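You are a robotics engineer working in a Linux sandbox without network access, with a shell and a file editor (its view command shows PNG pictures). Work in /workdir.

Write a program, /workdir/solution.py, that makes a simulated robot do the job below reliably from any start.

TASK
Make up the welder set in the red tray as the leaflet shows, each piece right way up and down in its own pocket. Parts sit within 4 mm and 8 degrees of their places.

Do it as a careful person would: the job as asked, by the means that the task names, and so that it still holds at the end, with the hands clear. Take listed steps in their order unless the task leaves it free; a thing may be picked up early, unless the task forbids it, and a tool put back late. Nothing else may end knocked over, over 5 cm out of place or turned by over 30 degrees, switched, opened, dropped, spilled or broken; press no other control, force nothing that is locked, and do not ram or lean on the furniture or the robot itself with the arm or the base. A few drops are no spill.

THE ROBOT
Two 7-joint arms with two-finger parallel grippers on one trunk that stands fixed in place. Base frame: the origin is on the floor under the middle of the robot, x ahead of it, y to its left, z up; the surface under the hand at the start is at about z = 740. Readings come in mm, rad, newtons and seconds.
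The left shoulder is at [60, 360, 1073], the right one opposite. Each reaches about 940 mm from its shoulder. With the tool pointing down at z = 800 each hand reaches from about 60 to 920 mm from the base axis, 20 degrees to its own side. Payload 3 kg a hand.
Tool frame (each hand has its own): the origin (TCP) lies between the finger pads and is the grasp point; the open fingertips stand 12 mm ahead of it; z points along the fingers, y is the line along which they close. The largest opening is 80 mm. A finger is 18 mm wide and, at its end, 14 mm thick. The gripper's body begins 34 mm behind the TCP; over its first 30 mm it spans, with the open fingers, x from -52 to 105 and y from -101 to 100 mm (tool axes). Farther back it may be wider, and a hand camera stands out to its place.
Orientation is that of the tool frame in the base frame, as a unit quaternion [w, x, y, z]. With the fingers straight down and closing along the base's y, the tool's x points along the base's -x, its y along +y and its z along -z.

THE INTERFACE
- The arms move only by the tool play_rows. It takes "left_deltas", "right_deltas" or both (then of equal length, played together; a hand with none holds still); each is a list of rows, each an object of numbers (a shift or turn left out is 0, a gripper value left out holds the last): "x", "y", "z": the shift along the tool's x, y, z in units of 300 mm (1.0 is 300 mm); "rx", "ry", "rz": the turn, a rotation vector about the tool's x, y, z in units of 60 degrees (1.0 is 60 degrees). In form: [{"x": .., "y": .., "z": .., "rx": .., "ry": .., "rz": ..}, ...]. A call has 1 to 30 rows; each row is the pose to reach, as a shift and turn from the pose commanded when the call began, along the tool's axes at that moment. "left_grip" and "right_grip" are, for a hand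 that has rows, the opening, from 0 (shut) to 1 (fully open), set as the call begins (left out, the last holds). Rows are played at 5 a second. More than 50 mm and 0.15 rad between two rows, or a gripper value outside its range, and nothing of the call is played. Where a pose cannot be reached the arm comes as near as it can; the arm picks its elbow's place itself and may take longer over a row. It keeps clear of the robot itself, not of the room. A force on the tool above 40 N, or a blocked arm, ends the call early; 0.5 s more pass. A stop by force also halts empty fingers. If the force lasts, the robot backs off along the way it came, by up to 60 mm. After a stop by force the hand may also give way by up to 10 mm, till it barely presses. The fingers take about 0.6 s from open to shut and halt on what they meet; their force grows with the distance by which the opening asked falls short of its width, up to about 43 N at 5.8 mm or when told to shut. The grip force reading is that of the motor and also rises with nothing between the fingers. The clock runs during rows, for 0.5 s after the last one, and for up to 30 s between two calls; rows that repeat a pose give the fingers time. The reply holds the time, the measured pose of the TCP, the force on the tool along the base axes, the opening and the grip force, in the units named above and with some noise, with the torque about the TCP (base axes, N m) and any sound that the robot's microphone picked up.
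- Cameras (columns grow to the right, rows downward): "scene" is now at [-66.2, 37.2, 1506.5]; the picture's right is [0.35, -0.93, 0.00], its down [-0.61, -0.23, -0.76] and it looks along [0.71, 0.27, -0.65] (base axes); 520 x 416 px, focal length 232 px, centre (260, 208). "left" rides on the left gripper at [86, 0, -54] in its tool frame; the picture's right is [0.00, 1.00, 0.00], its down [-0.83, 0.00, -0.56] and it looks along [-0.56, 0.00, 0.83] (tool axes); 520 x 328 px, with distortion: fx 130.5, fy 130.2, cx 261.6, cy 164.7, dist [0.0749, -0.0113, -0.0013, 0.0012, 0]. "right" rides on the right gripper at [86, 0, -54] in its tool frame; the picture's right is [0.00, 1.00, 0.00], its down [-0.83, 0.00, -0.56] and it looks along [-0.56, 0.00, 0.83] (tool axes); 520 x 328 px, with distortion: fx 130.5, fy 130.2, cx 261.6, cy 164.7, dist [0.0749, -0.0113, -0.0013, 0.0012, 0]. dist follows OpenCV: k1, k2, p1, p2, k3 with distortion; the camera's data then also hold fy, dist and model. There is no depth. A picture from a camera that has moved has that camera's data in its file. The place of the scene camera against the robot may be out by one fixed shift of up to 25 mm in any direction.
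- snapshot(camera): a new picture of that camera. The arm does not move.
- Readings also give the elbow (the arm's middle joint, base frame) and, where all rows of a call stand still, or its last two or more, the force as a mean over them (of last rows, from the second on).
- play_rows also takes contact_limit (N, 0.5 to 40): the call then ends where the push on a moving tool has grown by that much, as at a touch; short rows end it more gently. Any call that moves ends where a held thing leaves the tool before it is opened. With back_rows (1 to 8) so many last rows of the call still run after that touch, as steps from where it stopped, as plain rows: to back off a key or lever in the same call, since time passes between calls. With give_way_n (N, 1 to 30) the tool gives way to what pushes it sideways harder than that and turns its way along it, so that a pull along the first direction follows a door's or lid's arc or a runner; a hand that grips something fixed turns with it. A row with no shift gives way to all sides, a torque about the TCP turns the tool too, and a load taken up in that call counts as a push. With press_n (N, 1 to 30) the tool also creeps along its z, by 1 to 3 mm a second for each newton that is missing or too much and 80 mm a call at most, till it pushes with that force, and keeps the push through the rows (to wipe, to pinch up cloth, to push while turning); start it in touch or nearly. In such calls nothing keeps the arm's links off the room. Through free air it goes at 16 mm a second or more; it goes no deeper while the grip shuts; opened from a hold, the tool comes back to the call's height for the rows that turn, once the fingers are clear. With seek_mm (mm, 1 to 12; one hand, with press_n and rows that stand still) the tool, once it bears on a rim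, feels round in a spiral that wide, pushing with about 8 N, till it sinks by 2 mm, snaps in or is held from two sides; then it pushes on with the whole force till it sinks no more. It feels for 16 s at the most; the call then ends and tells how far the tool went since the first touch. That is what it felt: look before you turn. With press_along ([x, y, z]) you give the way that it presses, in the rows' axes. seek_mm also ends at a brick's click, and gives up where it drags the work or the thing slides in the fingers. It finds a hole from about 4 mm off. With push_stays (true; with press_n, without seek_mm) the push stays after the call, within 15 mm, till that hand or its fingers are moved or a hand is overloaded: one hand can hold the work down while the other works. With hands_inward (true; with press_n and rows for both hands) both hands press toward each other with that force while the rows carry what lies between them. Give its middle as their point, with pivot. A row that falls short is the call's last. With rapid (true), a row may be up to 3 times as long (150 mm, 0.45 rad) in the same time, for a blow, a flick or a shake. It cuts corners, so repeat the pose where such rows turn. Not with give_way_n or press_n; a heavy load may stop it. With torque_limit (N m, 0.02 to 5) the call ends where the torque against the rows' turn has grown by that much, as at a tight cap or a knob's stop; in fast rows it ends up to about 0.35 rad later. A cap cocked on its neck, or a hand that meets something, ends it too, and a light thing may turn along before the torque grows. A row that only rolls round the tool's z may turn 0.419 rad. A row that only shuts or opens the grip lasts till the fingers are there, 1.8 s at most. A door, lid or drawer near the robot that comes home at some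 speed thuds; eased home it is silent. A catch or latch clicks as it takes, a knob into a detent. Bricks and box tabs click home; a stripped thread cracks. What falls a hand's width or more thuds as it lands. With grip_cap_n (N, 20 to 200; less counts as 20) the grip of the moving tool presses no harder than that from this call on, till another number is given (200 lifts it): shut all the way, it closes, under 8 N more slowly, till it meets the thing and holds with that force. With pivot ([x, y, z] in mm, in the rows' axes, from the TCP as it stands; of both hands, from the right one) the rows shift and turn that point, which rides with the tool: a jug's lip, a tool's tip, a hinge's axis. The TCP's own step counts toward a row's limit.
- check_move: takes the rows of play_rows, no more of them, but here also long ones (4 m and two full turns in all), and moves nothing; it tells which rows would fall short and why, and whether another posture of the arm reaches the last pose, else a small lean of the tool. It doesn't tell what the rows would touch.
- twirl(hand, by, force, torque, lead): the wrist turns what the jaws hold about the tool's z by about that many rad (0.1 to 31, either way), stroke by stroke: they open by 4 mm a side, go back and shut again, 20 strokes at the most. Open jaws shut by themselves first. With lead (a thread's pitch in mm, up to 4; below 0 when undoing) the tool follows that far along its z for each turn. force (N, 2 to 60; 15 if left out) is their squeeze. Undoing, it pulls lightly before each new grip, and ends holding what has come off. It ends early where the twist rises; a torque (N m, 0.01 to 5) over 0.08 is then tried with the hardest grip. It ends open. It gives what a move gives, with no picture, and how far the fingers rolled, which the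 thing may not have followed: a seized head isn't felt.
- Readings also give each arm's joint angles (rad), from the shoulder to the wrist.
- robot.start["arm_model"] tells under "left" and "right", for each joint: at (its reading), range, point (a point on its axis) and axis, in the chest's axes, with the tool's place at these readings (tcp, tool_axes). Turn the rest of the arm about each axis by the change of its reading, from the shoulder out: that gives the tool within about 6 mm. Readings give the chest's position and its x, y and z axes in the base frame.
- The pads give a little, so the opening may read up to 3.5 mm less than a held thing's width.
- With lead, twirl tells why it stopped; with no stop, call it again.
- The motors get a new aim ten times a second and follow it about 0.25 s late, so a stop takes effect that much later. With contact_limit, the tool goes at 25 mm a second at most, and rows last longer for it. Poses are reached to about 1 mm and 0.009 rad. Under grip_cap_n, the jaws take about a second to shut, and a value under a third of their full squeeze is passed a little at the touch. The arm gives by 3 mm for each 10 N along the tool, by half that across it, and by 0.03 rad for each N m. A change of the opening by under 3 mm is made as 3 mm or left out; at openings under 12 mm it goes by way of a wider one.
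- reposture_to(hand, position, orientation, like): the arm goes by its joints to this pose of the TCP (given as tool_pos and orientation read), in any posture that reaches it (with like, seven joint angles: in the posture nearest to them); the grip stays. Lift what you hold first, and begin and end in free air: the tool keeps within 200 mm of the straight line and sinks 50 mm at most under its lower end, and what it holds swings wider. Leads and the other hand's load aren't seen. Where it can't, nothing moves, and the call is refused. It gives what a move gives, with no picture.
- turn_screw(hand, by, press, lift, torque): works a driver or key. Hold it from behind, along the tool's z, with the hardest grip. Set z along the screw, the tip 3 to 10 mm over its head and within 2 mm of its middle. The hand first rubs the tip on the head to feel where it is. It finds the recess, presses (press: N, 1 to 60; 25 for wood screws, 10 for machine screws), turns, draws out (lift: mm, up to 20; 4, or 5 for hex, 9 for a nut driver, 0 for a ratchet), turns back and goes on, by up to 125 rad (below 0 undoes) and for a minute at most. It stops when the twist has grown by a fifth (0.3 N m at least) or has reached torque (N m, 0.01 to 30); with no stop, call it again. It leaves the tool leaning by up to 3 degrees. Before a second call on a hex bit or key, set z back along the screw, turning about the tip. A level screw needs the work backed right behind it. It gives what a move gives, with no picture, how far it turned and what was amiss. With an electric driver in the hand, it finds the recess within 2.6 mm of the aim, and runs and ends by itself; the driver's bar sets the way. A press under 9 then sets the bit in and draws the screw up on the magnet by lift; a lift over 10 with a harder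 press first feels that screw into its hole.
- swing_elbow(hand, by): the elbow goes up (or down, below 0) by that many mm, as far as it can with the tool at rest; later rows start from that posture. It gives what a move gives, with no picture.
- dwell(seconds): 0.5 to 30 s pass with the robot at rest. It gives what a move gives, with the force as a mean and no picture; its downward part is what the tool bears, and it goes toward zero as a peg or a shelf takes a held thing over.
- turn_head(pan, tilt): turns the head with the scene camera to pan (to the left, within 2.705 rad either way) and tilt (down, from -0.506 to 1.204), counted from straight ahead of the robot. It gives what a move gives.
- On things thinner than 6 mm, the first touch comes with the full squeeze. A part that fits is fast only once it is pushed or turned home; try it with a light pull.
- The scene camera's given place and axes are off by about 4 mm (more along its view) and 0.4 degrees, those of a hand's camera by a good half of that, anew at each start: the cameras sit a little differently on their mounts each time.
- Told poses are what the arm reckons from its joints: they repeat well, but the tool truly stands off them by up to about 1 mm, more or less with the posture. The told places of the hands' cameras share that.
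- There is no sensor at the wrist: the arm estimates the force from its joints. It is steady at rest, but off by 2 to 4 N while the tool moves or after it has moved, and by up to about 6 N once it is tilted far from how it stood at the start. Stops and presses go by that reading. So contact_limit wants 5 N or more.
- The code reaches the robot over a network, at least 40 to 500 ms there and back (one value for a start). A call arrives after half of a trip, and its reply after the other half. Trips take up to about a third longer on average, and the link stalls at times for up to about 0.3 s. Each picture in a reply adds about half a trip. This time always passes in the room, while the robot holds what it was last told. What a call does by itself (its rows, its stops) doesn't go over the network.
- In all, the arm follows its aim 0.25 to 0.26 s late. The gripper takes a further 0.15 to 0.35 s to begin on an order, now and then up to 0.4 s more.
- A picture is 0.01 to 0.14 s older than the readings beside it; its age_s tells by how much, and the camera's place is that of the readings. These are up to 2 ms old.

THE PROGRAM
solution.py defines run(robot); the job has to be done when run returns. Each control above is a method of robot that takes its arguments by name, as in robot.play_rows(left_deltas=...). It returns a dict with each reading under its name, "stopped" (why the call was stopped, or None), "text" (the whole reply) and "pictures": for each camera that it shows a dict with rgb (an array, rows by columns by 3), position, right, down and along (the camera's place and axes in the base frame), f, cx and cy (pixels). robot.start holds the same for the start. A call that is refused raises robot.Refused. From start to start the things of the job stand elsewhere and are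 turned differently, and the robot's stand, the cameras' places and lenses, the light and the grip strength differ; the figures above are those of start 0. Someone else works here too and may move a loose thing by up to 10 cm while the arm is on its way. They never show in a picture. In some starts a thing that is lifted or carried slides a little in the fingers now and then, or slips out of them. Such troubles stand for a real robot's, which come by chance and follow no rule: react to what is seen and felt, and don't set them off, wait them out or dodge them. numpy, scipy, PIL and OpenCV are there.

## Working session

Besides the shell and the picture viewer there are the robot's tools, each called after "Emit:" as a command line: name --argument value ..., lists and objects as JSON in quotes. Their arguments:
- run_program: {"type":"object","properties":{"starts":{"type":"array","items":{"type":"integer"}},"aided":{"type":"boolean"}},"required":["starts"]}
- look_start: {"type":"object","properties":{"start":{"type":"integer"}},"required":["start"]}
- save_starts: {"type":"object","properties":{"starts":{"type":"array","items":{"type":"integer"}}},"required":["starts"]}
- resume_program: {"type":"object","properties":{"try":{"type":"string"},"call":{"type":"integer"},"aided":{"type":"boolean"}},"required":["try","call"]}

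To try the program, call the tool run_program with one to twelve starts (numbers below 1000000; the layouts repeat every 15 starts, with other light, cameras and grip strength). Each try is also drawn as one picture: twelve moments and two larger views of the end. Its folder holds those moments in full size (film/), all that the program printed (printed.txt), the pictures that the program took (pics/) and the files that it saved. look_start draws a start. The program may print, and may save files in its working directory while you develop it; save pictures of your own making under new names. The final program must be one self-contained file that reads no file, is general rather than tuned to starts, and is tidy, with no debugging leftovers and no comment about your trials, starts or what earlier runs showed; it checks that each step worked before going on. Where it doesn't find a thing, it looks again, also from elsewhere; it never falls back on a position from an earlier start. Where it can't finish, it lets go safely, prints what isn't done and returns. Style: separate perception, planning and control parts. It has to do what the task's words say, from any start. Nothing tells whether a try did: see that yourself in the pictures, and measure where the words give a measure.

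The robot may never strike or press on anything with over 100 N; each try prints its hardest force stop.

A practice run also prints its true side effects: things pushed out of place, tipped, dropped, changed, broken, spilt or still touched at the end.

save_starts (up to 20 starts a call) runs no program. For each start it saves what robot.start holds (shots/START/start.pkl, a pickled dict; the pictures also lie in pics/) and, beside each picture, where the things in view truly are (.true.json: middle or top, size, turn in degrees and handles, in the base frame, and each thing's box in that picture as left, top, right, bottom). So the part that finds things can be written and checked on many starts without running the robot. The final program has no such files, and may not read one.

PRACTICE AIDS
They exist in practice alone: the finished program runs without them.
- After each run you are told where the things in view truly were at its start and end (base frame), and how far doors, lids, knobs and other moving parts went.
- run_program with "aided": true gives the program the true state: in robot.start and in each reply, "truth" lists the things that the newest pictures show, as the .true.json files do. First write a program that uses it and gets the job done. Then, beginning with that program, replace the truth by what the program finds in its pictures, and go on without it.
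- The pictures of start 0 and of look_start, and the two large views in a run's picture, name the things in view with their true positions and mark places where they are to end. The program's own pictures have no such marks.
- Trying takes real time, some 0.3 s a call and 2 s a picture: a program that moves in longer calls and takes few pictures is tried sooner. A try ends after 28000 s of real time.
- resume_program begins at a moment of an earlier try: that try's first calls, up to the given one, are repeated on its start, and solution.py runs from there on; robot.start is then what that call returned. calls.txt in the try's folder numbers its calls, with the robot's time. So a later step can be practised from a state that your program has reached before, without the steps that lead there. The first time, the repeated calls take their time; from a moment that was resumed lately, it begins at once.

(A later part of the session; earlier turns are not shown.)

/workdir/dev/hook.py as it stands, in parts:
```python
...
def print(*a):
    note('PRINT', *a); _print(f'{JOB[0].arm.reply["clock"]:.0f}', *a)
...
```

View /workdir/runs/043_start142/film.png

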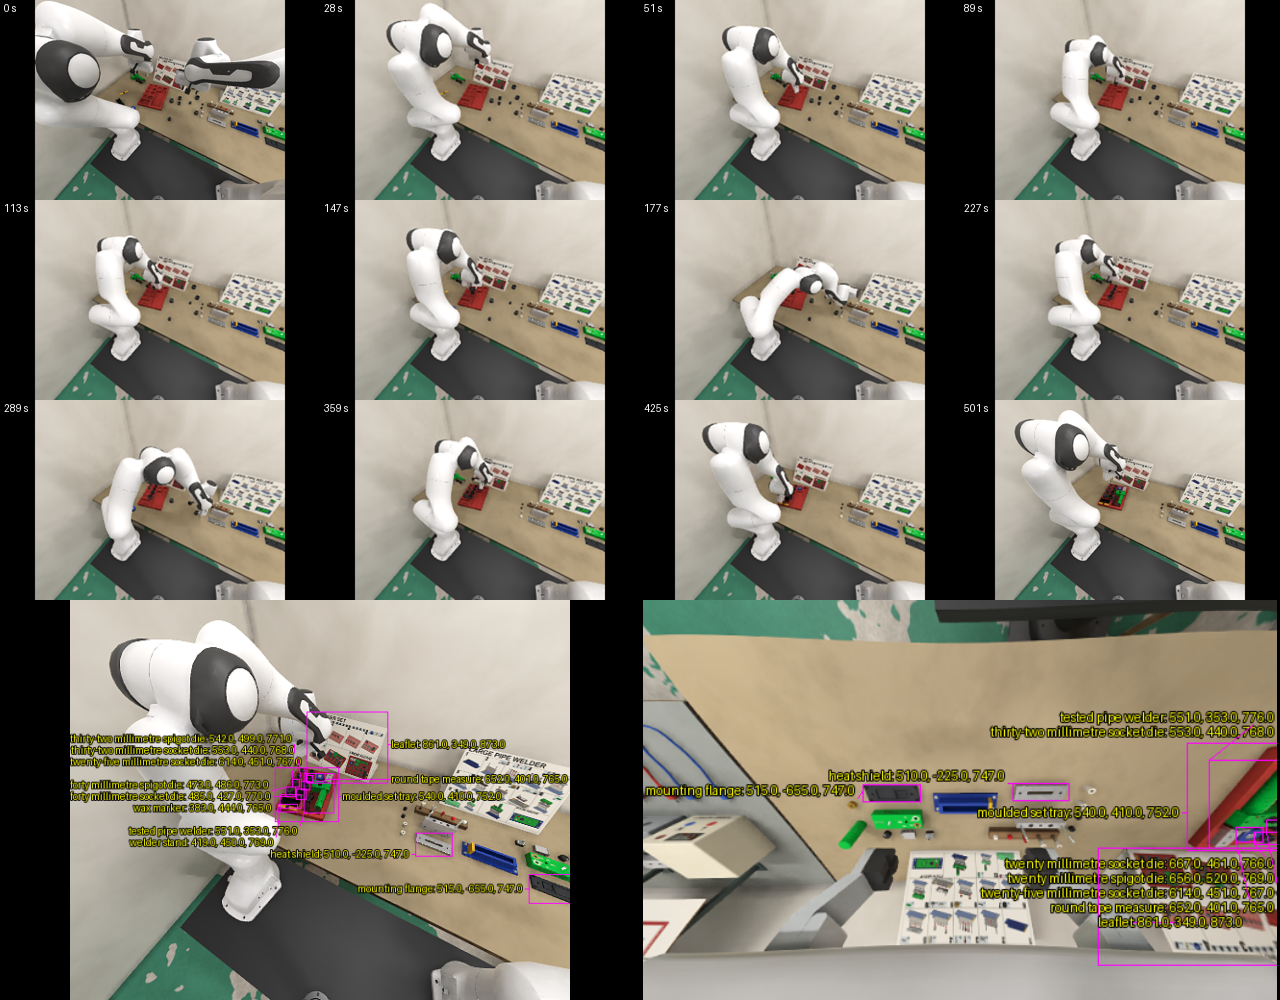

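```bash
cd /workdir; cat dev/lib.py | head -60; grep -n 'def seat\b' -A14 solution.py; grep -n '^PIECES' -B40 -A30 solution.py | head -130
```

```text
import os,glob,pickle,re,sys,time
exec(''.join(open(f).read() for f in sorted(glob.glob('/workdir/src/*.py'))),globals())
def on_table(x, y, yaw=0.0): return shift(x, y, TABLE_Z) @ turn(z=yaw)
np.set_printoptions(precision=2,suppress=True,linewidth=200)
MOUNT=shift(86.2,0,-54.1); MOUNT[:3,:3]=np.array([[0,1,0],[-.8265,0,-.5629],[-.5629,0,.8265]]).T
def mkview(p,cam,opening=80):
    v=View(p,cam,opening); v.raw=p['rgb']; return v
WORD={20:'twenty',25:'twenty-five',32:'thirty-two',40:'forty'}
def truename(p):
    if p.kind=='die':
        n,_,k,_=p.name.split(); return f'{WORD[int(n)]} millimetre {k} die'
    return {'tape':'round tape measure','marker':'wax marker','stand':'welder stand','welder':'tested pipe welder'}[p.kind]
def truepose(T,name):
    t=[t for t in T if t['name']==name]
    return on_table(*t[0]['centre'][:2],t[0]['yaw']*DEG) if t else None
def draw(v,items,sc=3,covers=(),gamma=1.0,crop=None):
    im=cv2.resize((255*(v.raw[...,::-1]/255.)**gamma).astype(np.uint8),None,fx=sc,fy=sc,interpolation=cv2.INTER_CUBIC)
    for sh,po in items:
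        e=measure_edges(v,sh,po,2.0,covers)
        for q,m,f in zip(v.project(e.points),e.misses,e.found):
            cv2.circle(im,tuple(int(round(a*8)) for a in (q+.5)*sc-.5),8,(255,255,0) if f and abs(m)<.7 else (0,255,255) if f else (255,0,255),-1,cv2.LINE_AA,3)
    if crop is not None:
        c=v.project(np.array([crop[0]],float))[0]; im=cv2.getRectSubPix(im,(crop[1]*sc,crop[2]*sc),tuple(map(float,c*sc)))
    return im[::-1,::-1].copy()
def sheet(ims,nc,path='/workdir/v/m1.png'):
    ims=list(ims)
    while len(ims)%nc: ims.append(ims[0]*0)
    cv2.imwrite(path,np.vstack([np.hstack(ims[i:i+nc]) for i in range(0,len(ims),nc)]))
def runmount(D):
    t=np.median([twist_of(inverse(MOUNT)@inverse(l['tool'])@told_pose(l['pic'])) for l in D['log'] if 'tool' in l],axis=0)
    return MOUNT@step(t)
def unpack(p):
    if isinstance(p['rgb'],bytes): p={**p,'rgb':cv2.imdecode(np.frombuffer(p['rgb'],np.uint8),1)[...,::-1]}
    return p
def world_of(l,D):
    w=World(); w.tray=l['tray']; w.leaflet=D['leaflet']; w.clutter=D['clutter'].copy(); w.front_edge=D['front']; w.seated=[PIECES[i] for i in l['seated']]
    w.loose={PIECES[i]:p for i,p in l['loose'].items()}; w.lost={PIECES[i]:p for i,p in l.get('lost',{}).items()}; return w
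def camera_of(D):
    cam=Camera(D['mount'] if 'mount' in D else runmount(D)); cam.correction=D['corr']; cam.table_colour=D['table']; cam.slack=1.0; return cam
def view_of(l,cam):
    p=unpack(l['pic']); v=View(p,cam,l['opening']); v.log=l; v.raw=p['rgb']; v.tag=l['tag']; v.truth=l.get('truth'); return v
def loadrun(path):
    D=pickle.load(open(f'/workdir/runs/{path}/log.pkl','rb')); cam=Camera(D['mount'] if 'mount' in D else runmount(D)); cam.correction=D['corr']; cam.table_colour=D['table']; cam.slack=1.0
    V=[]
    for l in D['log']:
        V.append(view_of(l,cam))
    return V,list(D['truth'].values()),cam
def ortho(v,pose,z,xs,ys,sc=4,mask=True,gamma=.7):
    X,Y=np.meshgrid(np.arange(xs[0],xs[1],1/sc)+.5/sc,np.arange(ys[1],ys[0],-1/sc)-.5/sc)
    P=apply(pose,np.c_[X.ravel(),Y.ravel(),np.full(X.size,z)])
    px=v.project(P).astype(np.float32).reshape(*X.shape,2)
    im=cv2.remap((255*(v.raw[...,::-1]/255.)**gamma).astype(np.uint8),px[...,0],px[...,1],cv2.INTER_CUBIC)
    if mask: im[~v.sees(P).reshape(X.shape)]=0
    return im
def gridon(im,xs,ys,sc,st=10):
    im=im.copy()
    for x in range(int(np.ceil(xs[0]/st))*st,int(xs[1]),st):
        u=int((x-xs[0])*sc); im[:,u]=im[:,u]*.7+60; 
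        if x%(2*st)==0: cv2.putText(im,str(x),(u+1,12),0,.4,(0,255,255),1)
    for y in range(int(np.ceil(ys[0]/st))*st+st*(ys[0]%st==0),int(ys[1]),st):
299:def seat(piece, tray):
300-    """The pose of a piece that is down in its pocket."""
301-    return tray @ shift(*piece.pocket, TRAY_TOP - piece.depth)
302-
303-
304-def perches(piece):
305-    """Poses, from its seat, in which a piece may have caught on its pocket's rim."""
306-    slopes = {way: piece.depth / np.ptp(piece.sole @ way)
307-              for way in ((1, 0), (-1, 0), (0, 1), (0, -1))}
308-    return [shift(z=piece.depth)] + [
309-        shift(2 * x, 2 * y, piece.depth / 2) @ turn(y * slope, -x * slope)
310-        for (x, y), slope in slopes.items() if slope < 0.4]
311-
312-
313-def resting(piece, roll):
237-        return np.array([(x * scale, y, z * scale + 8) for x, z, _ in section
238-                         for y, scale in profile])
239-
240-    ends = [length((end * 9.3, 1), (end * 47.3, 1), (end * 49, 0.8)) for end in (-1, 1)]
241-    shape = Shape([Outline("yellow", ends)], (length((-8, 0.9), (8, 0.9)),), np.pi)
242-    return Piece("wax marker", "marker", shape, (149, -62), 7, 16, (0, 0, 10), 3.5, 11.3, 30)
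243-
244-
245-def welder_stand():
246-    horns = [np.array([(side * x, end * y, z) for y in (45.5, 48)
247-                       for x, z in ((5.6, 22), (19.7, 22), (19.6, 38), (14.2, 38))])
248-             for side, end in product((-1, 1), repeat=2)]
249-    trough = box((-19.8, 19.8), (-48, 48), (0, 22.4))
250-    shape = Shape([Outline("dark", [trough] + horns)], period=np.pi)
251-    return Piece("welder stand", "stand", shape, (112, -62), 14, 40, (0, 0, 22), 5.5, 22, 28)
252-
253-
254-def pipe_welder():
255-    housing = np.array([(x, y, z) for z in (0.3, 42)
256-                        for x, y in ((-52.6, -45.7), (-5.5, -46.6), (-5.5, 51.9), (-52.6, 49.5))])
257-    foot = box((-55.7, -46.5), (-51.9, 0.4), (0.3, 42))
258-    handle = np.array([(x, y + 24.8, z + 21)
259-                       for radius, x in ((17.3, -6), (17.3, 108), (13.8, 116.4), (7.8, 120.4))
260-                       for y, z, _ in circle(radius, 0, corners=16)])
261-    blade = np.array([(x, 24.6 + side * y, z) for z in (12, 30) for side in (-1, 1)
262-                      for x, y in ((-144.6, 10), (-142.6, 14.6), (-138, 16.5), (-73, 18.4))])
263-    screws = [circle(3.7, 42, x, y, 12) for x, y in ((-26, 46.1), (-40.2, -39.9), (-11.2, -40.8))]
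264-    bores = [circle(4, 30, x, 24.6, 12) for x in (-128.8, -102.9)]
265-    dial = circle(11.6, 43.1, -25.7, -3.6)
266-    knob = box((-29.5, -22), (-14, 7), (43, 56))
267-    collar = box((-73, -52), (3, 46), (3, 39))
268-    grille = box((-61, -55), (-50, 0), (0, 39))
269-    cord = box((8, 135), (-47, -12), (0, 25))
270-    lead = box((121, 144.5), (-30, 29), (10, 26))
271-    shape = Shape([Outline("green", [housing, foot, handle]), Outline("light", [blade]),
272-                   Outline("hole", screws + bores + [dial], UP)],
273-                  (knob, collar, grille, cord, lead))
274-    return Piece("pipe welder", "welder", shape, (0.7, 59.1), 16, 58.5, (-34, -13, 37.5), 8, 42)
275-
276-
277:PIECES = ([socket_die(size) for size in DIE_SIZES] + [spigot_die(size) for size in DIE_SIZES]
278-          + [tape_measure(), wax_marker(), welder_stand(), pipe_welder()])
279-
280-
281-def pockets():
282-    """The outline and depth of each pocket; the welder's is made of several."""
283-    wells = [(circle(np.hypot(*piece.shape.bodies[0].T[:2]).max() + 0.8, TRAY_TOP, *piece.pocket),
284-              piece.depth) for piece in PIECES if piece.kind in ("die", "tape")]
285-    return wells + [(box(xs, ys, (TRAY_TOP,)), depth) for xs, ys, depth in (
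286-        ((91.2, 132.8), (-110.7, -13.3), 14), ((139.9, 158.1), (-111.9, -12.1), 7),
287-        ((-145.0, -60.0), (64.4, 103.6), 16), ((-74.5, -2.9), (57.7, 112.0), 16),
288-        ((-66.5, -2.9), (6.2, 70.0), 16), ((-10.0, 146.4), (10.6, 103.2), 16))]
289-
290-
291-POCKETS = pockets()
292-TRAY = Shape([Outline("red", [np.vstack([circle(6, z, x, y, 12) for x, y, z in
293-                                         product((-159, 159), (-119, 119), (0, TRAY_TOP))])]),
294-              Outline("dark", [rim for rim, _ in POCKETS], UP)])
295-LEAFLET = Shape([Outline("paper", [np.array([(x, y, z) for x in (-210, 210)
296-                                             for y, z in ((-96, 0), (57, 265), (96, 0))])])])
297-
298-
299-def seat(piece, tray):
300-    """The pose of a piece that is down in its pocket."""
301-    return tray @ shift(*piece.pocket, TRAY_TOP - piece.depth)
302-
303-
304-def perches(piece):
305-    """Poses, from its seat, in which a piece may have caught on its pocket's rim."""
306-    slopes = {way: piece.depth / np.ptp(piece.sole @ way)
307-              for way in ((1, 0), (-1, 0), (0, 1), (0, -1))}
```

Emit:
run_program --starts '[148,149,150,151,152,153,154,155,156,157,158,159]'

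```text
start 148: the program ran to its end; ended at 580 s after 285 calls; force stops 0; side effects: none; picture: runs/044_start148/film.png
truly, at the start (base frame, mm): moulded set tray middle [555.0, 380.0, 752.0], turned -86.0 degrees; twenty millimetre socket die middle [719.0, -38.0, 754.0], turned -110.0 degrees; twenty millimetre spigot die middle [329.0, 269.0, 755.0], turned 1.0 degrees; twenty-five millimetre socket die middle [678.0, 150.0, 755.0], turned -149.0 degrees; twenty-five millimetre spigot die middle [599.0, -27.0, 756.0], turned -67.0 degrees; thirty-two millimetre socket die middle [653.0, 46.0, 756.0], turned 163.0 degrees; thirty-two millimetre spigot die middle [448.0, 63.0, 757.0], turned -127.0 degrees; forty millimetre socket die middle [443.0, -24.0, 758.0], turned -87.0 degrees; forty millimetre spigot die middle [527.0, 93.0, 759.0], turned 41.0 degrees; tested pipe welder middle [620.0, 630.0, 768.0], turned 0.0 degrees; welder stand middle [533.0, 798.0, 759.0], turned 163.0 degrees; wax marker middle [666.0, 768.0, 748.0], turned 36.0 degrees; round tape measure middle [401.0, 647.0, 751.0], turned 126.0 degrees; ceramic spacer middle [500.0, -95.0, 752.0], turned -90.0 degrees; ceramic spacer middle [552.0, -95.0, 752.0], turned -90.0 degrees; short spacer middle [605.0, -80.0, 747.0], turned -90.0 degrees
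truly, at the end (base frame, mm): moulded set tray middle [555.0, 380.0, 752.0], turned -85.0 degrees; twenty millimetre socket die middle [518.0, 512.0, 766.0], turned -109.0 degrees; twenty millimetre spigot die middle [457.0, 507.0, 769.0], turned 0.0 degrees; twenty-five millimetre socket die middle [522.0, 458.0, 767.0], turned -157.0 degrees; twenty-five millimetre spigot die middle [461.0, 453.0, 770.0], turned -68.0 degrees; thirty-two millimetre socket die middle [527.0, 396.0, 768.0], turned 164.0 degrees; thirty-two millimetre spigot die middle [466.0, 391.0, 771.0], turned -120.0 degrees; forty millimetre socket die middle [532.0, 327.0, 770.0], turned -79.0 degrees; forty millimetre spigot die middle [472.0, 321.0, 773.0], turned 38.0 degrees; tested pipe welder middle [614.0, 384.0, 776.0], turned -85.0 degrees; welder stand middle [503.0, 264.0, 769.0], turned 94.0 degrees; wax marker middle [506.0, 227.0, 765.0], turned 95.0 degrees; round tape measure middle [575.0, 490.0, 765.0], turned 121.0 degrees; leaflet middle [879.0, 343.0, 873.0], turned -90.0 degrees; mounting flange middle [515.0, -655.0, 747.0], turned -90.0 degrees; heat shield middle [510.0, -225.0, 747.0], turned -90.0 degrees
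welder stand: the fingers did not shut on it.
The welder set is made up.

start 149: the program ran to its end; ended at 492 s after 288 calls; force stops 0; side effects: none; picture: runs/044_start149/film.png
truly, at the start (base frame, mm): moulded set tray middle [577.0, 388.0, 752.0], turned -91.0 degrees; twenty millimetre socket die middle [660.0, 89.0, 754.0], turned 72.0 degrees; twenty millimetre spigot die middle [710.0, 9.0, 755.0], turned 107.0 degrees; twenty-five millimetre socket die middle [585.0, 135.0, 755.0], turned -76.0 degrees; twenty-five millimetre spigot die middle [516.0, 187.0, 756.0], turned 74.0 degrees; thirty-two millimetre socket die middle [809.0, 56.0, 756.0], turned 10.0 degrees; thirty-two millimetre spigot die middle [631.0, 25.0, 757.0], turned 76.0 degrees; forty millimetre socket die middle [328.0, 331.0, 758.0], turned 49.0 degrees; forty millimetre spigot die middle [734.0, 96.0, 759.0], turned -87.0 degrees; tested pipe welder middle [731.0, 684.0, 768.0], turned 177.0 degrees; welder stand middle [827.0, 785.0, 759.0], turned -89.0 degrees; wax marker middle [563.0, 785.0, 748.0], turned 75.0 degrees; round tape measure middle [397.0, 709.0, 751.0], turned 142.0 degrees; ceramic spacer middle [500.0, -95.0, 752.0], turned -90.0 degrees; ceramic spacer middle [552.0, -95.0, 752.0], turned -90.0 degrees; short spacer middle [605.0, -80.0, 747.0], turned -90.0 degrees
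truly, at the end (base frame, mm): moulded set tray middle [577.0, 389.0, 752.0], turned -90.0 degrees; twenty millimetre socket die middle [551.0, 523.0, 766.0], turned 74.0 degrees; twenty millimetre spigot die middle [490.0, 523.0, 769.0], turned 111.0 degrees; twenty-five millimetre socket die middle [550.0, 469.0, 767.0], turned -72.0 degrees; twenty-five millimetre spigot die middle [490.0, 470.0, 770.0], turned 81.0 degrees; thirty-two millimetre socket die middle [550.0, 406.0, 768.0], turned 33.0 degrees; thirty-two millimetre spigot die middle [490.0, 407.0, 771.0], turned 71.0 degrees; forty millimetre socket die middle [550.0, 336.0, 770.0], turned 18.0 degrees; forty millimetre spigot die middle [489.0, 337.0, 773.0], turned -85.0 degrees; tested pipe welder middle [636.0, 388.0, 776.0], turned -91.0 degrees; welder stand middle [515.0, 277.0, 769.0], turned -90.0 degrees; wax marker middle [515.0, 240.0, 765.0], turned 89.0 degrees; round tape measure middle [606.0, 497.0, 765.0], turned 140.0 degrees; leaflet middle [849.0, 372.0, 873.0], turned -84.0 degrees; mounting flange middle [515.0, -655.0, 747.0], turned -90.0 degrees; heat shield middle [510.0, -225.0, 747.0], turned -90.0 degrees
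The welder set is made up.

start 150: the program ran to its end; ended at 635 s after 322 calls; force stops 0; side effects: none; picture: runs/044_start150/film.png
truly, at the start (base frame, mm): moulded set tray middle [610.0, 371.0, 752.0], turned -89.0 degrees; twenty millimetre socket die middle [726.0, -5.0, 754.0], turned 95.0 degrees; twenty millimetre spigot die middle [435.0, 377.0, 755.0], turned -40.0 degrees; twenty-five millimetre socket die middle [528.0, 54.0, 755.0], turned -78.0 degrees; twenty-five millimetre spigot die middle [817.0, 91.0, 756.0], turned 130.0 degrees; thirty-two millimetre socket die middle [666.0, 155.0, 756.0], turned -28.0 degrees; thirty-two millimetre spigot die middle [433.0, 227.0, 757.0], turned -45.0 degrees; forty millimetre socket die middle [447.0, 108.0, 758.0], turned -118.0 degrees; forty millimetre spigot die middle [499.0, -17.0, 759.0], turned 162.0 degrees; tested pipe welder middle [743.0, 669.0, 768.0], turned -1.0 degrees; welder stand middle [456.0, 745.0, 759.0], turned -58.0 degrees; wax marker middle [785.0, 796.0, 748.0], turned -86.0 degrees; round tape measure middle [350.0, 475.0, 751.0], turned -47.0 degrees; short spacer middle [605.0, -80.0, 747.0], turned -90.0 degrees; ceramic spacer middle [552.0, -95.0, 752.0], turned -90.0 degrees; short spacer middle [657.0, -80.0, 747.0], turned -90.0 degrees
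truly, at the end (base frame, mm): moulded set tray middle [609.0, 371.0, 752.0], turned -89.0 degrees; twenty millimetre socket die middle [579.0, 504.0, 766.0], turned 92.0 degrees; twenty millimetre spigot die middle [519.0, 503.0, 769.0], turned -39.0 degrees; twenty-five millimetre socket die middle [580.0, 451.0, 767.0], turned -73.0 degrees; twenty-five millimetre spigot die middle [520.0, 450.0, 770.0], turned 164.0 degrees; thirty-two millimetre socket die middle [582.0, 388.0, 768.0], turned -27.0 degrees; thirty-two millimetre spigot die middle [522.0, 387.0, 771.0], turned -53.0 degrees; forty millimetre socket die middle [583.0, 319.0, 770.0], turned -112.0 degrees; forty millimetre spigot die middle [523.0, 317.0, 773.0], turned 169.0 degrees; tested pipe welder middle [669.0, 372.0, 776.0], turned -89.0 degrees; welder stand middle [551.0, 258.0, 769.0], turned -89.0 degrees; wax marker middle [552.0, 221.0, 765.0], turned -89.0 degrees; round tape measure middle [635.0, 480.0, 765.0], turned -50.0 degrees; leaflet middle [859.0, 373.0, 873.0], turned -88.0 degrees; mounting flange middle [515.0, -655.0, 747.0], turned -90.0 degrees; heat shield middle [510.0, -225.0, 747.0], turned -90.0 degrees
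32 mm socket die: it has slid in the fingers.
tape measure: it has slid in the fingers.
welder stand: it slipped out of the fingers.
The welder set is made up.

start 151: the program ran to its end; ended at 525 s after 284 calls; force stops 0; side effects: none; picture: runs/044_start151/film.png
truly, at the start (base frame, mm): moulded set tray middle [627.0, 384.0, 752.0], turned -88.0 degrees; twenty millimetre socket die middle [385.0, 115.0, 754.0], turned -64.0 degrees; twenty millimetre spigot die middle [682.0, 157.0, 755.0], turned 177.0 degrees; twenty-five millimetre socket die middle [414.0, 505.0, 755.0], turned -95.0 degrees; twenty-five millimetre spigot die middle [753.0, 109.0, 756.0], turned -71.0 degrees; thirty-two millimetre socket die middle [425.0, 326.0, 756.0], turned -114.0 degrees; thirty-two millimetre spigot die middle [594.0, 94.0, 757.0], turned 169.0 degrees; forty millimetre socket die middle [380.0, 241.0, 758.0], turned -68.0 degrees; forty millimetre spigot die middle [879.0, 110.0, 759.0], turned -114.0 degrees; tested pipe welder middle [615.0, 663.0, 768.0], turned 1.0 degrees; welder stand middle [627.0, 820.0, 759.0], turned -165.0 degrees; wax marker middle [454.0, 884.0, 748.0], turned 71.0 degrees; round tape measure middle [315.0, 543.0, 751.0], turned -56.0 degrees; ceramic spacer middle [552.0, -45.0, 752.0], turned -90.0 degrees; ceramic spacer middle [500.0, -45.0, 752.0], turned -90.0 degrees; short spacer middle [605.0, -30.0, 747.0], turned -90.0 degrees
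truly, at the end (base frame, mm): moulded set tray middle [627.0, 384.0, 752.0], turned -88.0 degrees; twenty millimetre socket die middle [596.0, 518.0, 766.0], turned -63.0 degrees; twenty millimetre spigot die middle [536.0, 516.0, 769.0], turned -177.0 degrees; twenty-five millimetre socket die middle [598.0, 463.0, 767.0], turned -92.0 degrees; twenty-five millimetre spigot die middle [539.0, 461.0, 770.0], turned -68.0 degrees; thirty-two millimetre socket die middle [600.0, 402.0, 768.0], turned -113.0 degrees; thirty-two millimetre spigot die middle [540.0, 399.0, 771.0], turned 165.0 degrees; forty millimetre socket die middle [602.0, 332.0, 770.0], turned -68.0 degrees; forty millimetre spigot die middle [542.0, 329.0, 773.0], turned -113.0 degrees; tested pipe welder middle [686.0, 386.0, 776.0], turned -88.0 degrees; welder stand middle [570.0, 270.0, 769.0], turned -88.0 degrees; wax marker middle [572.0, 234.0, 765.0], turned 92.0 degrees; round tape measure middle [652.0, 494.0, 765.0], turned -59.0 degrees; leaflet middle [878.0, 426.0, 873.0], turned -89.0 degrees; mounting flange middle [515.0, -605.0, 747.0], turned -90.0 degrees
20 mm spigot die: it has slid in the fingers.
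25 mm spigot die: it has slid in the fingers.
The welder set is made up.

start 152: the program ran to its end; ended at 578 s after 321 calls; force stops 0; side effects: none; picture: runs/044_start152/film.png
truly, at the start (base frame, mm): moulded set tray middle [485.0, 498.0, 752.0], turned -167.0 degrees; twenty millimetre socket die middle [471.0, 162.0, 754.0], turned 108.0 degrees; twenty millimetre spigot die middle [520.0, 276.0, 755.0], turned -7.0 degrees; twenty-five millimetre socket die middle [377.0, 85.0, 755.0], turned 15.0 degrees; twenty-five millimetre spigot die middle [672.0, 106.0, 756.0], turned 18.0 degrees; thirty-two millimetre socket die middle [369.0, 177.0, 756.0], turned -74.0 degrees; thirty-two millimetre spigot die middle [596.0, 255.0, 757.0], turned -119.0 degrees; forty millimetre socket die middle [692.0, 188.0, 758.0], turned -30.0 degrees; forty millimetre spigot die middle [562.0, 120.0, 759.0], turned -86.0 degrees; tested pipe welder middle [564.0, 778.0, 768.0], turned -11.0 degrees; welder stand middle [551.0, 963.0, 759.0], turned -42.0 degrees; wax marker middle [674.0, 928.0, 748.0], turned -3.0 degrees; round tape measure middle [303.0, 781.0, 751.0], turned 58.0 degrees; ceramic spacer middle [500.0, 5.0, 752.0], turned -90.0 degrees; ceramic spacer middle [552.0, 5.0, 752.0], turned -90.0 degrees; short spacer middle [605.0, 20.0, 747.0], turned -90.0 degrees
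truly, at the end (base frame, mm): moulded set tray middle [484.0, 498.0, 752.0], turned -167.0 degrees; twenty millimetre socket die middle [608.0, 553.0, 766.0], turned 104.0 degrees; twenty millimetre spigot die middle [594.0, 613.0, 769.0], turned 0.0 degrees; twenty-five millimetre socket die middle [555.0, 542.0, 767.0], turned 13.0 degrees; twenty-five millimetre spigot die middle [542.0, 600.0, 770.0], turned 13.0 degrees; thirty-two millimetre socket die middle [494.0, 528.0, 768.0], turned -75.0 degrees; thirty-two millimetre spigot die middle [481.0, 586.0, 771.0], turned -115.0 degrees; forty millimetre socket die middle [426.0, 513.0, 770.0], turned -35.0 degrees; forty millimetre spigot die middle [413.0, 572.0, 773.0], turned -86.0 degrees; tested pipe welder middle [495.0, 441.0, 776.0], turned -167.0 degrees; welder stand middle [361.0, 534.0, 769.0], turned -167.0 degrees; wax marker middle [325.0, 526.0, 765.0], turned 13.0 degrees; round tape measure middle [595.0, 493.0, 765.0], turned 59.0 degrees; leaflet middle [834.0, 503.0, 873.0], turned -90.0 degrees; mounting flange middle [515.0, -555.0, 747.0], turned -90.0 degrees
welder stand: it has slid in the fingers.
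The welder set is made up.

start 153: the program ran to its end; ended at 682 s after 308 calls; force stops 0; side effects: none; picture: runs/044_start153/film.png
truly, at the start (base frame, mm): moulded set tray middle [616.0, 384.0, 752.0], turned -84.0 degrees; twenty millimetre socket die middle [624.0, 127.0, 754.0], turned 46.0 degrees; twenty millimetre spigot die middle [770.0, 7.0, 755.0], turned 81.0 degrees; twenty-five millimetre socket die middle [435.0, 144.0, 755.0], turned 53.0 degrees; twenty-five millimetre spigot die middle [687.0, 117.0, 756.0], turned -83.0 degrees; thirty-two millimetre socket die middle [679.0, 42.0, 756.0], turned -166.0 degrees; thirty-two millimetre spigot die middle [347.0, 116.0, 757.0], turned 76.0 degrees; forty millimetre socket die middle [517.0, 94.0, 758.0], turned -157.0 degrees; forty millimetre spigot die middle [541.0, -17.0, 759.0], turned 48.0 degrees; tested pipe welder middle [620.0, 630.0, 768.0], turned 0.0 degrees; welder stand middle [570.0, 756.0, 759.0], turned -18.0 degrees; wax marker middle [657.0, 859.0, 748.0], turned -76.0 degrees; round tape measure middle [403.0, 485.0, 751.0], turned 62.0 degrees; ceramic spacer middle [500.0, -95.0, 752.0], turned -90.0 degrees; ceramic spacer middle [552.0, -95.0, 752.0], turned -90.0 degrees; short spacer middle [605.0, -80.0, 747.0], turned -90.0 degrees
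truly, at the end (base frame, mm): moulded set tray middle [614.0, 384.0, 752.0], turned -84.0 degrees; twenty millimetre socket die middle [574.0, 514.0, 766.0], turned 51.0 degrees; twenty millimetre spigot die middle [515.0, 508.0, 769.0], turned 133.0 degrees; twenty-five millimetre socket die middle [580.0, 460.0, 767.0], turned 55.0 degrees; twenty-five millimetre spigot die middle [519.0, 454.0, 770.0], turned -88.0 degrees; thirty-two millimetre socket die middle [586.0, 398.0, 768.0], turned -166.0 degrees; thirty-two millimetre spigot die middle [525.0, 393.0, 771.0], turned 77.0 degrees; forty millimetre socket die middle [592.0, 329.0, 770.0], turned -150.0 degrees; forty millimetre spigot die middle [532.0, 323.0, 773.0], turned 42.0 degrees; tested pipe welder middle [674.0, 389.0, 776.0], turned -85.0 degrees; welder stand middle [564.0, 266.0, 769.0], turned -85.0 degrees; wax marker middle [567.0, 230.0, 765.0], turned -84.0 degrees; round tape measure middle [632.0, 495.0, 765.0], turned 68.0 degrees; leaflet middle [877.0, 377.0, 873.0], turned -91.0 degrees; mounting flange middle [515.0, -655.0, 747.0], turned -90.0 degrees; heat shield middle [510.0, -225.0, 747.0], turned -90.0 degrees
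pipe welder: something has been moved.
The welder set is made up.

start 154: the program ran to its end; ended at 535 s after 283 calls; force stops 0; side effects: none; picture: runs/044_start154/film.png
truly, at the start (base frame, mm): moulded set tray middle [604.0, 359.0, 752.0], turned -100.0 degrees; twenty millimetre socket die middle [806.0, 93.0, 754.0], turned 45.0 degrees; twenty millimetre spigot die middle [402.0, 218.0, 755.0], turned 157.0 degrees; twenty-five millimetre socket die middle [402.0, 61.0, 755.0], turned -16.0 degrees; twenty-five millimetre spigot die middle [744.0, 56.0, 756.0], turned 166.0 degrees; thirty-two millimetre socket die middle [590.0, 92.0, 756.0], turned 147.0 degrees; thirty-two millimetre spigot die middle [585.0, -3.0, 757.0], turned -139.0 degrees; forty millimetre socket die middle [305.0, 344.0, 758.0], turned 45.0 degrees; forty millimetre spigot die middle [496.0, 52.0, 759.0], turned -121.0 degrees; tested pipe welder middle [543.0, 628.0, 768.0], turned 2.0 degrees; welder stand middle [645.0, 780.0, 759.0], turned -69.0 degrees; wax marker middle [680.0, 857.0, 748.0], turned 96.0 degrees; round tape measure middle [487.0, 841.0, 751.0], turned 87.0 degrees; ceramic spacer middle [500.0, -95.0, 752.0], turned -90.0 degrees; ceramic spacer middle [552.0, -95.0, 752.0], turned -90.0 degrees; short spacer middle [605.0, -80.0, 747.0], turned -90.0 degrees
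truly, at the end (base frame, mm): moulded set tray middle [604.0, 359.0, 752.0], turned -100.0 degrees; twenty millimetre socket die middle [599.0, 495.0, 766.0], turned 69.0 degrees; twenty millimetre spigot die middle [540.0, 505.0, 769.0], turned 168.0 degrees; twenty-five millimetre socket die middle [591.0, 442.0, 767.0], turned -10.0 degrees; twenty-five millimetre spigot die middle [532.0, 452.0, 770.0], turned 169.0 degrees; thirty-two millimetre socket die middle [581.0, 380.0, 768.0], turned 144.0 degrees; thirty-two millimetre spigot die middle [522.0, 391.0, 771.0], turned -141.0 degrees; forty millimetre socket die middle [568.0, 312.0, 770.0], turned 75.0 degrees; forty millimetre spigot die middle [510.0, 322.0, 773.0], turned -115.0 degrees; tested pipe welder middle [663.0, 349.0, 776.0], turned -100.0 degrees; welder stand middle [525.0, 259.0, 769.0], turned -100.0 degrees; wax marker middle [519.0, 222.0, 765.0], turned 80.0 degrees; round tape measure middle [651.0, 461.0, 765.0], turned 94.0 degrees; leaflet middle [870.0, 385.0, 873.0], turned -90.0 degrees; mounting flange middle [515.0, -655.0, 747.0], turned -90.0 degrees; heat shield middle [510.0, -225.0, 747.0], turned -90.0 degrees
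The welder set is made up.

start 155: the program ran to its end; ended at 516 s after 300 calls; force stops 0; side effects: none; picture: runs/044_start155/film.png
truly, at the start (base frame, mm): moulded set tray middle [619.0, 361.0, 752.0], turned -84.0 degrees; twenty millimetre socket die middle [584.0, 94.0, 754.0], turned 68.0 degrees; twenty millimetre spigot die middle [415.0, 227.0, 755.0], turned 131.0 degrees; twenty-five millimetre socket die middle [355.0, 313.0, 755.0], turned 121.0 degrees; twenty-five millimetre spigot die middle [833.0, 76.0, 756.0], turned 101.0 degrees; thirty-two millimetre socket die middle [600.0, 27.0, 756.0], turned 105.0 degrees; thirty-two millimetre spigot die middle [452.0, 71.0, 757.0], turned 113.0 degrees; forty millimetre socket die middle [694.0, 141.0, 758.0], turned 0.0 degrees; forty millimetre spigot die middle [710.0, 67.0, 759.0], turned -20.0 degrees; tested pipe welder middle [609.0, 631.0, 768.0], turned 7.0 degrees; welder stand middle [576.0, 778.0, 759.0], turned -28.0 degrees; wax marker middle [712.0, 787.0, 748.0], turned 151.0 degrees; round tape measure middle [382.0, 577.0, 751.0], turned 118.0 degrees; short spacer middle [605.0, -80.0, 747.0], turned -90.0 degrees; ceramic spacer middle [552.0, -95.0, 752.0], turned -90.0 degrees; short spacer middle [657.0, -80.0, 747.0], turned -90.0 degrees
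truly, at the end (base frame, mm): moulded set tray middle [619.0, 361.0, 752.0], turned -84.0 degrees; twenty millimetre socket die middle [577.0, 491.0, 766.0], turned 64.0 degrees; twenty millimetre spigot die middle [518.0, 485.0, 769.0], turned 125.0 degrees; twenty-five millimetre socket die middle [584.0, 438.0, 767.0], turned 101.0 degrees; twenty-five millimetre spigot die middle [525.0, 431.0, 770.0], turned 173.0 degrees; thirty-two millimetre socket die middle [591.0, 376.0, 768.0], turned 104.0 degrees; thirty-two millimetre spigot die middle [531.0, 369.0, 771.0], turned 116.0 degrees; forty millimetre socket die middle [598.0, 306.0, 770.0], turned 1.0 degrees; forty millimetre spigot die middle [538.0, 299.0, 773.0], turned -16.0 degrees; tested pipe welder middle [678.0, 367.0, 776.0], turned -84.0 degrees; welder stand middle [570.0, 242.0, 769.0], turned -84.0 degrees; wax marker middle [575.0, 207.0, 765.0], turned 97.0 degrees; round tape measure middle [635.0, 471.0, 765.0], turned 119.0 degrees; leaflet middle [874.0, 370.0, 873.0], turned -90.0 degrees; mounting flange middle [515.0, -655.0, 747.0], turned -90.0 degrees; heat shield middle [510.0, -225.0, 747.0], turned -90.0 degrees
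32 mm spigot die: something has been moved.
The welder set is made up.

start 156: the program ran to its end; ended at 718 s after 340 calls; force stops 1, the hardest at 40 N; side effects: none; picture: runs/044_start156/film.png
truly, at the start (base frame, mm): moulded set tray middle [485.0, 375.0, 752.0], turned 161.0 degrees; twenty millimetre socket die middle [401.0, 129.0, 754.0], turned 33.0 degrees; twenty millimetre spigot die middle [659.0, -18.0, 755.0], turned 123.0 degrees; twenty-five millimetre socket die middle [369.0, 45.0, 755.0], turned 45.0 degrees; twenty-five millimetre spigot die middle [769.0, 96.0, 756.0], turned 147.0 degrees; thirty-two millimetre socket die middle [756.0, -35.0, 756.0], turned -26.0 degrees; thirty-two millimetre spigot die middle [515.0, 146.0, 757.0], turned -49.0 degrees; forty millimetre socket die middle [531.0, 69.0, 758.0], turned -151.0 degrees; forty millimetre spigot die middle [701.0, 97.0, 759.0], turned -171.0 degrees; tested pipe welder middle [548.0, 665.0, 768.0], turned 1.0 degrees; welder stand middle [811.0, 759.0, 759.0], turned -152.0 degrees; wax marker middle [696.0, 791.0, 748.0], turned 0.0 degrees; round tape measure middle [566.0, 796.0, 751.0], turned 96.0 degrees; ceramic spacer middle [500.0, -95.0, 752.0], turned -90.0 degrees; ceramic spacer middle [552.0, -95.0, 752.0], turned -90.0 degrees; short spacer middle [605.0, -80.0, 747.0], turned -90.0 degrees
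truly, at the end (base frame, mm): moulded set tray middle [485.0, 375.0, 752.0], turned 161.0 degrees; twenty millimetre socket die middle [621.0, 357.0, 766.0], turned 31.0 degrees; twenty millimetre spigot die middle [640.0, 414.0, 769.0], turned 119.0 degrees; twenty-five millimetre socket die middle [571.0, 375.0, 767.0], turned 41.0 degrees; twenty-five millimetre spigot die middle [590.0, 431.0, 770.0], turned 145.0 degrees; thirty-two millimetre socket die middle [510.0, 395.0, 768.0], turned -6.0 degrees; thirty-two millimetre spigot die middle [532.0, 451.0, 771.0], turned -53.0 degrees; forty millimetre socket die middle [445.0, 417.0, 770.0], turned -151.0 degrees; forty millimetre spigot die middle [465.0, 475.0, 773.0], turned -173.0 degrees; tested pipe welder middle [466.0, 319.0, 776.0], turned 161.0 degrees; welder stand middle [400.0, 470.0, 769.0], turned 161.0 degrees; wax marker middle [364.0, 484.0, 765.0], turned -19.0 degrees; round tape measure middle [578.0, 313.0, 765.0], turned 89.0 degrees; leaflet middle [844.0, 360.0, 873.0], turned -90.0 degrees; mounting flange middle [515.0, -655.0, 747.0], turned -90.0 degrees; heat shield middle [510.0, -225.0, 747.0], turned -90.0 degrees
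25 mm spigot die: it has slid in the fingers.
welder stand: the fingers did not shut on it.
pipe welder: it has slid in the fingers.
The welder set is made up.

start 157: the program ran to its end; ended at 547 s after 271 calls; force stops 0; side effects: none; picture: runs/044_start157/film.png
truly, at the start (base frame, mm): moulded set tray middle [540.0, 411.0, 752.0], turned -170.0 degrees; twenty millimetre socket die middle [555.0, 134.0, 754.0], turned 141.0 degrees; twenty millimetre spigot die middle [613.0, 36.0, 755.0], turned -142.0 degrees; twenty-five millimetre socket die middle [625.0, 151.0, 755.0], turned -14.0 degrees; twenty-five millimetre spigot die middle [347.0, 152.0, 756.0], turned -111.0 degrees; thirty-two millimetre socket die middle [715.0, -11.0, 756.0], turned 125.0 degrees; thirty-two millimetre spigot die middle [519.0, -46.0, 757.0], turned 21.0 degrees; forty millimetre socket die middle [865.0, 62.0, 758.0], turned 4.0 degrees; forty millimetre spigot die middle [552.0, 215.0, 759.0], turned -165.0 degrees; tested pipe welder middle [711.0, 773.0, 768.0], turned -101.0 degrees; welder stand middle [293.0, 671.0, 759.0], turned -21.0 degrees; wax marker middle [425.0, 738.0, 748.0], turned -120.0 degrees; round tape measure middle [291.0, 510.0, 751.0], turned -165.0 degrees; short spacer middle [605.0, -80.0, 747.0], turned -90.0 degrees; ceramic spacer middle [552.0, -95.0, 752.0], turned -90.0 degrees; short spacer middle [657.0, -80.0, 747.0], turned -90.0 degrees
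truly, at the end (base frame, mm): moulded set tray middle [540.0, 411.0, 752.0], turned -170.0 degrees; twenty millimetre socket die middle [667.0, 462.0, 766.0], turned 149.0 degrees; twenty millimetre spigot die middle [657.0, 521.0, 769.0], turned -148.0 degrees; twenty-five millimetre socket die middle [614.0, 452.0, 767.0], turned -20.0 degrees; twenty-five millimetre spigot die middle [603.0, 511.0, 770.0], turned -113.0 degrees; thirty-two millimetre socket die middle [554.0, 441.0, 768.0], turned 129.0 degrees; thirty-two millimetre spigot die middle [542.0, 500.0, 771.0], turned 15.0 degrees; forty millimetre socket die middle [484.0, 428.0, 770.0], turned 103.0 degrees; forty millimetre spigot die middle [473.0, 488.0, 773.0], turned -168.0 degrees; tested pipe welder middle [550.0, 353.0, 776.0], turned -170.0 degrees; welder stand middle [420.0, 451.0, 769.0], turned 10.0 degrees; wax marker middle [383.0, 444.0, 765.0], turned -170.0 degrees; round tape measure middle [652.0, 403.0, 765.0], turned 119.0 degrees; leaflet middle [861.0, 350.0, 873.0], turned -92.0 degrees; mounting flange middle [515.0, -655.0, 747.0], turned -90.0 degrees; heat shield middle [510.0, -225.0, 747.0], turned -90.0 degrees
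The welder set is made up.

start 158: the program ran to its end; ended at 790 s after 351 calls; force stops 0; side effects: none; picture: runs/044_start158/film.png
truly, at the start (base frame, mm): moulded set tray middle [654.0, 424.0, 752.0], turned -87.0 degrees; twenty millimetre socket die middle [719.0, 112.0, 754.0], turned -171.0 degrees; twenty millimetre spigot die middle [705.0, 15.0, 755.0], turned 116.0 degrees; twenty-five millimetre socket die middle [574.0, 88.0, 755.0], turned 118.0 degrees; twenty-five millimetre spigot die middle [853.0, 113.0, 756.0], turned 129.0 degrees; thirty-two millimetre socket die middle [565.0, 177.0, 756.0], turned -101.0 degrees; thirty-two millimetre spigot die middle [646.0, 148.0, 757.0], turned -20.0 degrees; forty millimetre socket die middle [372.0, 294.0, 758.0], turned 110.0 degrees; forty millimetre spigot die middle [784.0, 158.0, 759.0], turned 27.0 degrees; tested pipe welder middle [647.0, 668.0, 768.0], turned 2.0 degrees; welder stand middle [629.0, 867.0, 759.0], turned 91.0 degrees; wax marker middle [866.0, 724.0, 748.0], turned -87.0 degrees; round tape measure middle [348.0, 603.0, 751.0], turned 48.0 degrees; ceramic spacer middle [550.0, -45.0, 752.0], turned -90.0 degrees; ceramic spacer middle [602.0, -45.0, 752.0], turned -90.0 degrees; short spacer middle [655.0, -30.0, 747.0], turned -90.0 degrees
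truly, at the end (base frame, mm): moulded set tray middle [650.0, 426.0, 752.0], turned -86.0 degrees; twenty millimetre socket die middle [614.0, 558.0, 766.0], turned -163.0 degrees; twenty millimetre spigot die middle [554.0, 552.0, 769.0], turned 120.0 degrees; twenty-five millimetre socket die middle [618.0, 503.0, 767.0], turned 113.0 degrees; twenty-five millimetre spigot die middle [558.0, 499.0, 770.0], turned 142.0 degrees; thirty-two millimetre socket die middle [623.0, 441.0, 768.0], turned -101.0 degrees; thirty-two millimetre spigot die middle [563.0, 438.0, 771.0], turned -23.0 degrees; forty millimetre socket die middle [627.0, 372.0, 770.0], turned 103.0 degrees; forty millimetre spigot die middle [567.0, 368.0, 773.0], turned 25.0 degrees; tested pipe welder middle [709.0, 429.0, 776.0], turned -86.0 degrees; welder stand middle [597.0, 310.0, 769.0], turned 94.0 degrees; wax marker middle [600.0, 273.0, 765.0], turned -86.0 degrees; round tape measure middle [671.0, 536.0, 765.0], turned 43.0 degrees; leaflet middle [924.0, 420.0, 873.0], turned -90.0 degrees; mounting flange middle [565.0, -605.0, 747.0], turned -90.0 degrees
25 mm socket die: something has been moved.
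25 mm spigot die: it slipped out of the fingers.
The welder set is made up.

start 159: the program ran to its end; ended at 503 s after 274 calls; force stops 0; side effects: none; picture: runs/044_start159/film.png
truly, at the start (base frame, mm): moulded set tray middle [600.0, 412.0, 752.0], turned -92.0 degrees; twenty millimetre socket die middle [706.0, 199.0, 754.0], turned 171.0 degrees; twenty millimetre spigot die middle [809.0, 73.0, 755.0], turned -139.0 degrees; twenty-five millimetre socket die middle [677.0, 135.0, 755.0], turned -69.0 degrees; twenty-five millimetre spigot die middle [518.0, 107.0, 756.0], turned 131.0 degrees; thirty-two millimetre socket die middle [323.0, 52.0, 756.0], turned 125.0 degrees; thirty-two millimetre spigot die middle [427.0, 62.0, 757.0], turned -122.0 degrees; forty millimetre socket die middle [404.0, 261.0, 758.0], turned -176.0 degrees; forty millimetre spigot die middle [573.0, 198.0, 759.0], turned -94.0 degrees; tested pipe welder middle [606.0, 655.0, 768.0], turned -3.0 degrees; welder stand middle [573.0, 846.0, 759.0], turned 14.0 degrees; wax marker middle [762.0, 827.0, 748.0], turned -51.0 degrees; round tape measure middle [309.0, 489.0, 751.0], turned -94.0 degrees; cartridge heater middle [675.0, -94.0, 776.0], turned -90.0 degrees; short spacer middle [605.0, -30.0, 747.0], turned -90.0 degrees; ceramic spacer middle [552.0, -45.0, 752.0], turned -90.0 degrees
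truly, at the end (base frame, mm): moulded set tray middle [599.0, 412.0, 752.0], turned -92.0 degrees; twenty millimetre socket die middle [578.0, 547.0, 766.0], turned 164.0 degrees; twenty millimetre spigot die middle [518.0, 549.0, 769.0], turned -90.0 degrees; twenty-five millimetre socket die middle [576.0, 493.0, 767.0], turned -75.0 degrees; twenty-five millimetre spigot die middle [516.0, 495.0, 770.0], turned 136.0 degrees; thirty-two millimetre socket die middle [573.0, 431.0, 768.0], turned 127.0 degrees; thirty-two millimetre spigot die middle [513.0, 433.0, 771.0], turned -124.0 degrees; forty millimetre socket die middle [570.0, 361.0, 770.0], turned -174.0 degrees; forty millimetre spigot die middle [511.0, 362.0, 773.0], turned -106.0 degrees; tested pipe welder middle [659.0, 409.0, 776.0], turned -92.0 degrees; welder stand middle [534.0, 302.0, 769.0], turned 88.0 degrees; wax marker middle [533.0, 266.0, 765.0], turned -92.0 degrees; round tape measure middle [631.0, 519.0, 765.0], turned -94.0 degrees; leaflet middle [868.0, 415.0, 873.0], turned -91.0 degrees; mounting flange middle [515.0, -605.0, 747.0], turned -90.0 degrees
The welder set is made up.
```

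```bash
cd /workdir
cat > dev/t_run44.py <<'E'
import numpy as np
# tray x,y,yaw | so20 sp20 so25 sp25 so32 sp32 so40 sp40 (x,y,z) | welder stand marker (x,y,z,yaw) | tape
D={
148:"555 380 -85|518 512 766|457 507 769|522 458 767|461 453 770|527 396 768|466 391 771|532 327 770|472 321 773|614 384 776 -85|503 264 769 94|506 227 765 95|575 490 765",
149:"577 389 -90|551 523 766|490 523 769|550 469 767|490 470 770|550 406 768|490 407 771|550 336 770|489 337 773|636 388 776 -91|515 277 769 -90|515 240 765 89|606 497 765",
150:"609 371 -89|579 504 766|519 503 769|580 451 767|520 450 770|582 388 768|522 387 771|583 319 770|523 317 773|669 372 776 -89|551 258 769 -89|552 221 765 -89|635 480 765",
151:"627 384 -88|596 518 766|536 516 769|598 463 767|539 461 770|600 402 768|540 399 771|602 332 770|542 329 773|686 386 776 -88|570 270 769 -88|572 234 765 92|652 494 765",
152:"484 498 -167|608 553 766|594 613 769|555 542 767|542 600 770|494 528 768|481 586 771|426 513 770|413 572 773|495 441 776 -167|361 534 769 -167|325 526 765 13|595 493 765",
153:"614 384 -84|574 514 766|515 508 769|580 460 767|519 454 770|586 398 768|525 393 771|592 329 770|532 323 773|674 389 776 -85|564 266 769 -85|567 230 765 -84|632 495 765",
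154:"604 359 -100|599 495 766|540 505 769|591 442 767|532 452 770|581 380 768|522 391 771|568 312 770|510 322 773|663 349 776 -100|525 259 769 -100|519 222 765 80|651 461 765",
155:"619 361 -84|577 491 766|518 485 769|584 438 767|525 431 770|591 376 768|531 369 771|598 306 770|538 299 773|678 367 776 -84|570 242 769 -84|575 207 765 97|635 471 765",
156:"485 375 161|621 357 766|640 414 769|571 375 767|590 431 770|510 395 768|532 451 771|445 417 770|465 475 773|466 319 776 161|400 470 769 161|364 484 765 -19|578 313 765",
157:"540 411 -170|667 462 766|657 521 769|614 452 767|603 511 770|554 441 768|542 500 771|484 428 770|473 488 773|550 353 776 -170|420 451 769 10|383 444 765 -170|652 403 765",
158:"650 426 -86|614 558 766|554 552 769|618 503 767|558 499 770|623 441 768|563 438 771|627 372 770|567 368 773|709 429 776 -86|597 310 769 94|600 273 765 -86|671 536 765",
159:"599 412 -92|578 547 766|518 549 769|576 493 767|516 495 770|573 431 768|513 433 771|570 361 770|511 362 773|659 409 776 -92|534 302 769 88|533 266 765 -92|631 519 765"}
P=[(-134,-27,766),(-134,-87,769),(-80,-27,767),(-80,-87,770),(-18,-27,768),(-18,-87,771),(52,-27,770),(52,-87,773),(.7,59.1,776),(112,-62,769),(149,-62,765),(-108,28,765)]
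for s,l in D.items():
    t,*r=[list(map(float,x.split())) for x in l.split('|')]; a=np.radians(t[2]); R=np.array([[np.cos(a),np.sin(a)],[-np.sin(a),np.cos(a)]])
    xy=[np.hypot(*(R@np.subtract(q[:2],t[:2])-p[:2])) for q,p in zip(r,P)]; z=[abs(q[2]-p[2]) for q,p in zip(r,P)]
    yaw=[abs((r[i][3]-t[2]+per/2)%per-per/2) for i,per in((8,360),(9,180),(10,180))]
    print(s,'max xy %.1f mm, z %.0f mm, yaw %.0f deg'%(max(xy),max(z),max(yaw)))
E
python3 dev/t_run44.py
cat > dev/t_last44.py <<'E'
import cv2,glob,numpy as np
ims=[]
for d in sorted(glob.glob('/workdir/runs/044_start*')):
    f=sorted(glob.glob(d+'/pics/*_left.png'))[-1]
    im=cv2.imread(f)[::-1,::-1]; im=(255*(im/255.)**.75).astype(np.uint8)[30:290,110:410]
    im=cv2.resize(im,None,fx=1.4,fy=1.4,interpolation=cv2.INTER_CUBIC); cv2.putText(im,d[-3:],(3,18),0,.6,(0,255,255),2); ims.append(im)
cv2.imwrite('/workdir/v/last44.png',np.vstack([np.hstack(ims[i:i+4]) for i in range(0,12,4)]))
E
python3 dev/t_last44.py; for s in 148 159; do cmp solution.py runs/044_start$s/solution.py && echo same; done
```

```text
148 max xy 1.8 mm, z 0 mm, yaw 1 deg
149 max xy 1.0 mm, z 0 mm, yaw 1 deg
150 max xy 2.4 mm, z 0 mm, yaw 0 deg
151 max xy 2.1 mm, z 0 mm, yaw 0 deg
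152 max xy 2.1 mm, z 0 mm, yaw 0 deg
153 max xy 1.6 mm, z 0 mm, yaw 1 deg
154 max xy 2.2 mm, z 0 mm, yaw 0 deg
155 max xy 2.2 mm, z 0 mm, yaw 1 deg
156 max xy 1.9 mm, z 0 mm, yaw 0 deg
157 max xy 2.2 mm, z 0 mm, yaw 0 deg
158 max xy 1.6 mm, z 0 mm, yaw 0 deg
159 max xy 1.4 mm, z 0 mm, yaw 0 deg
same
same
```

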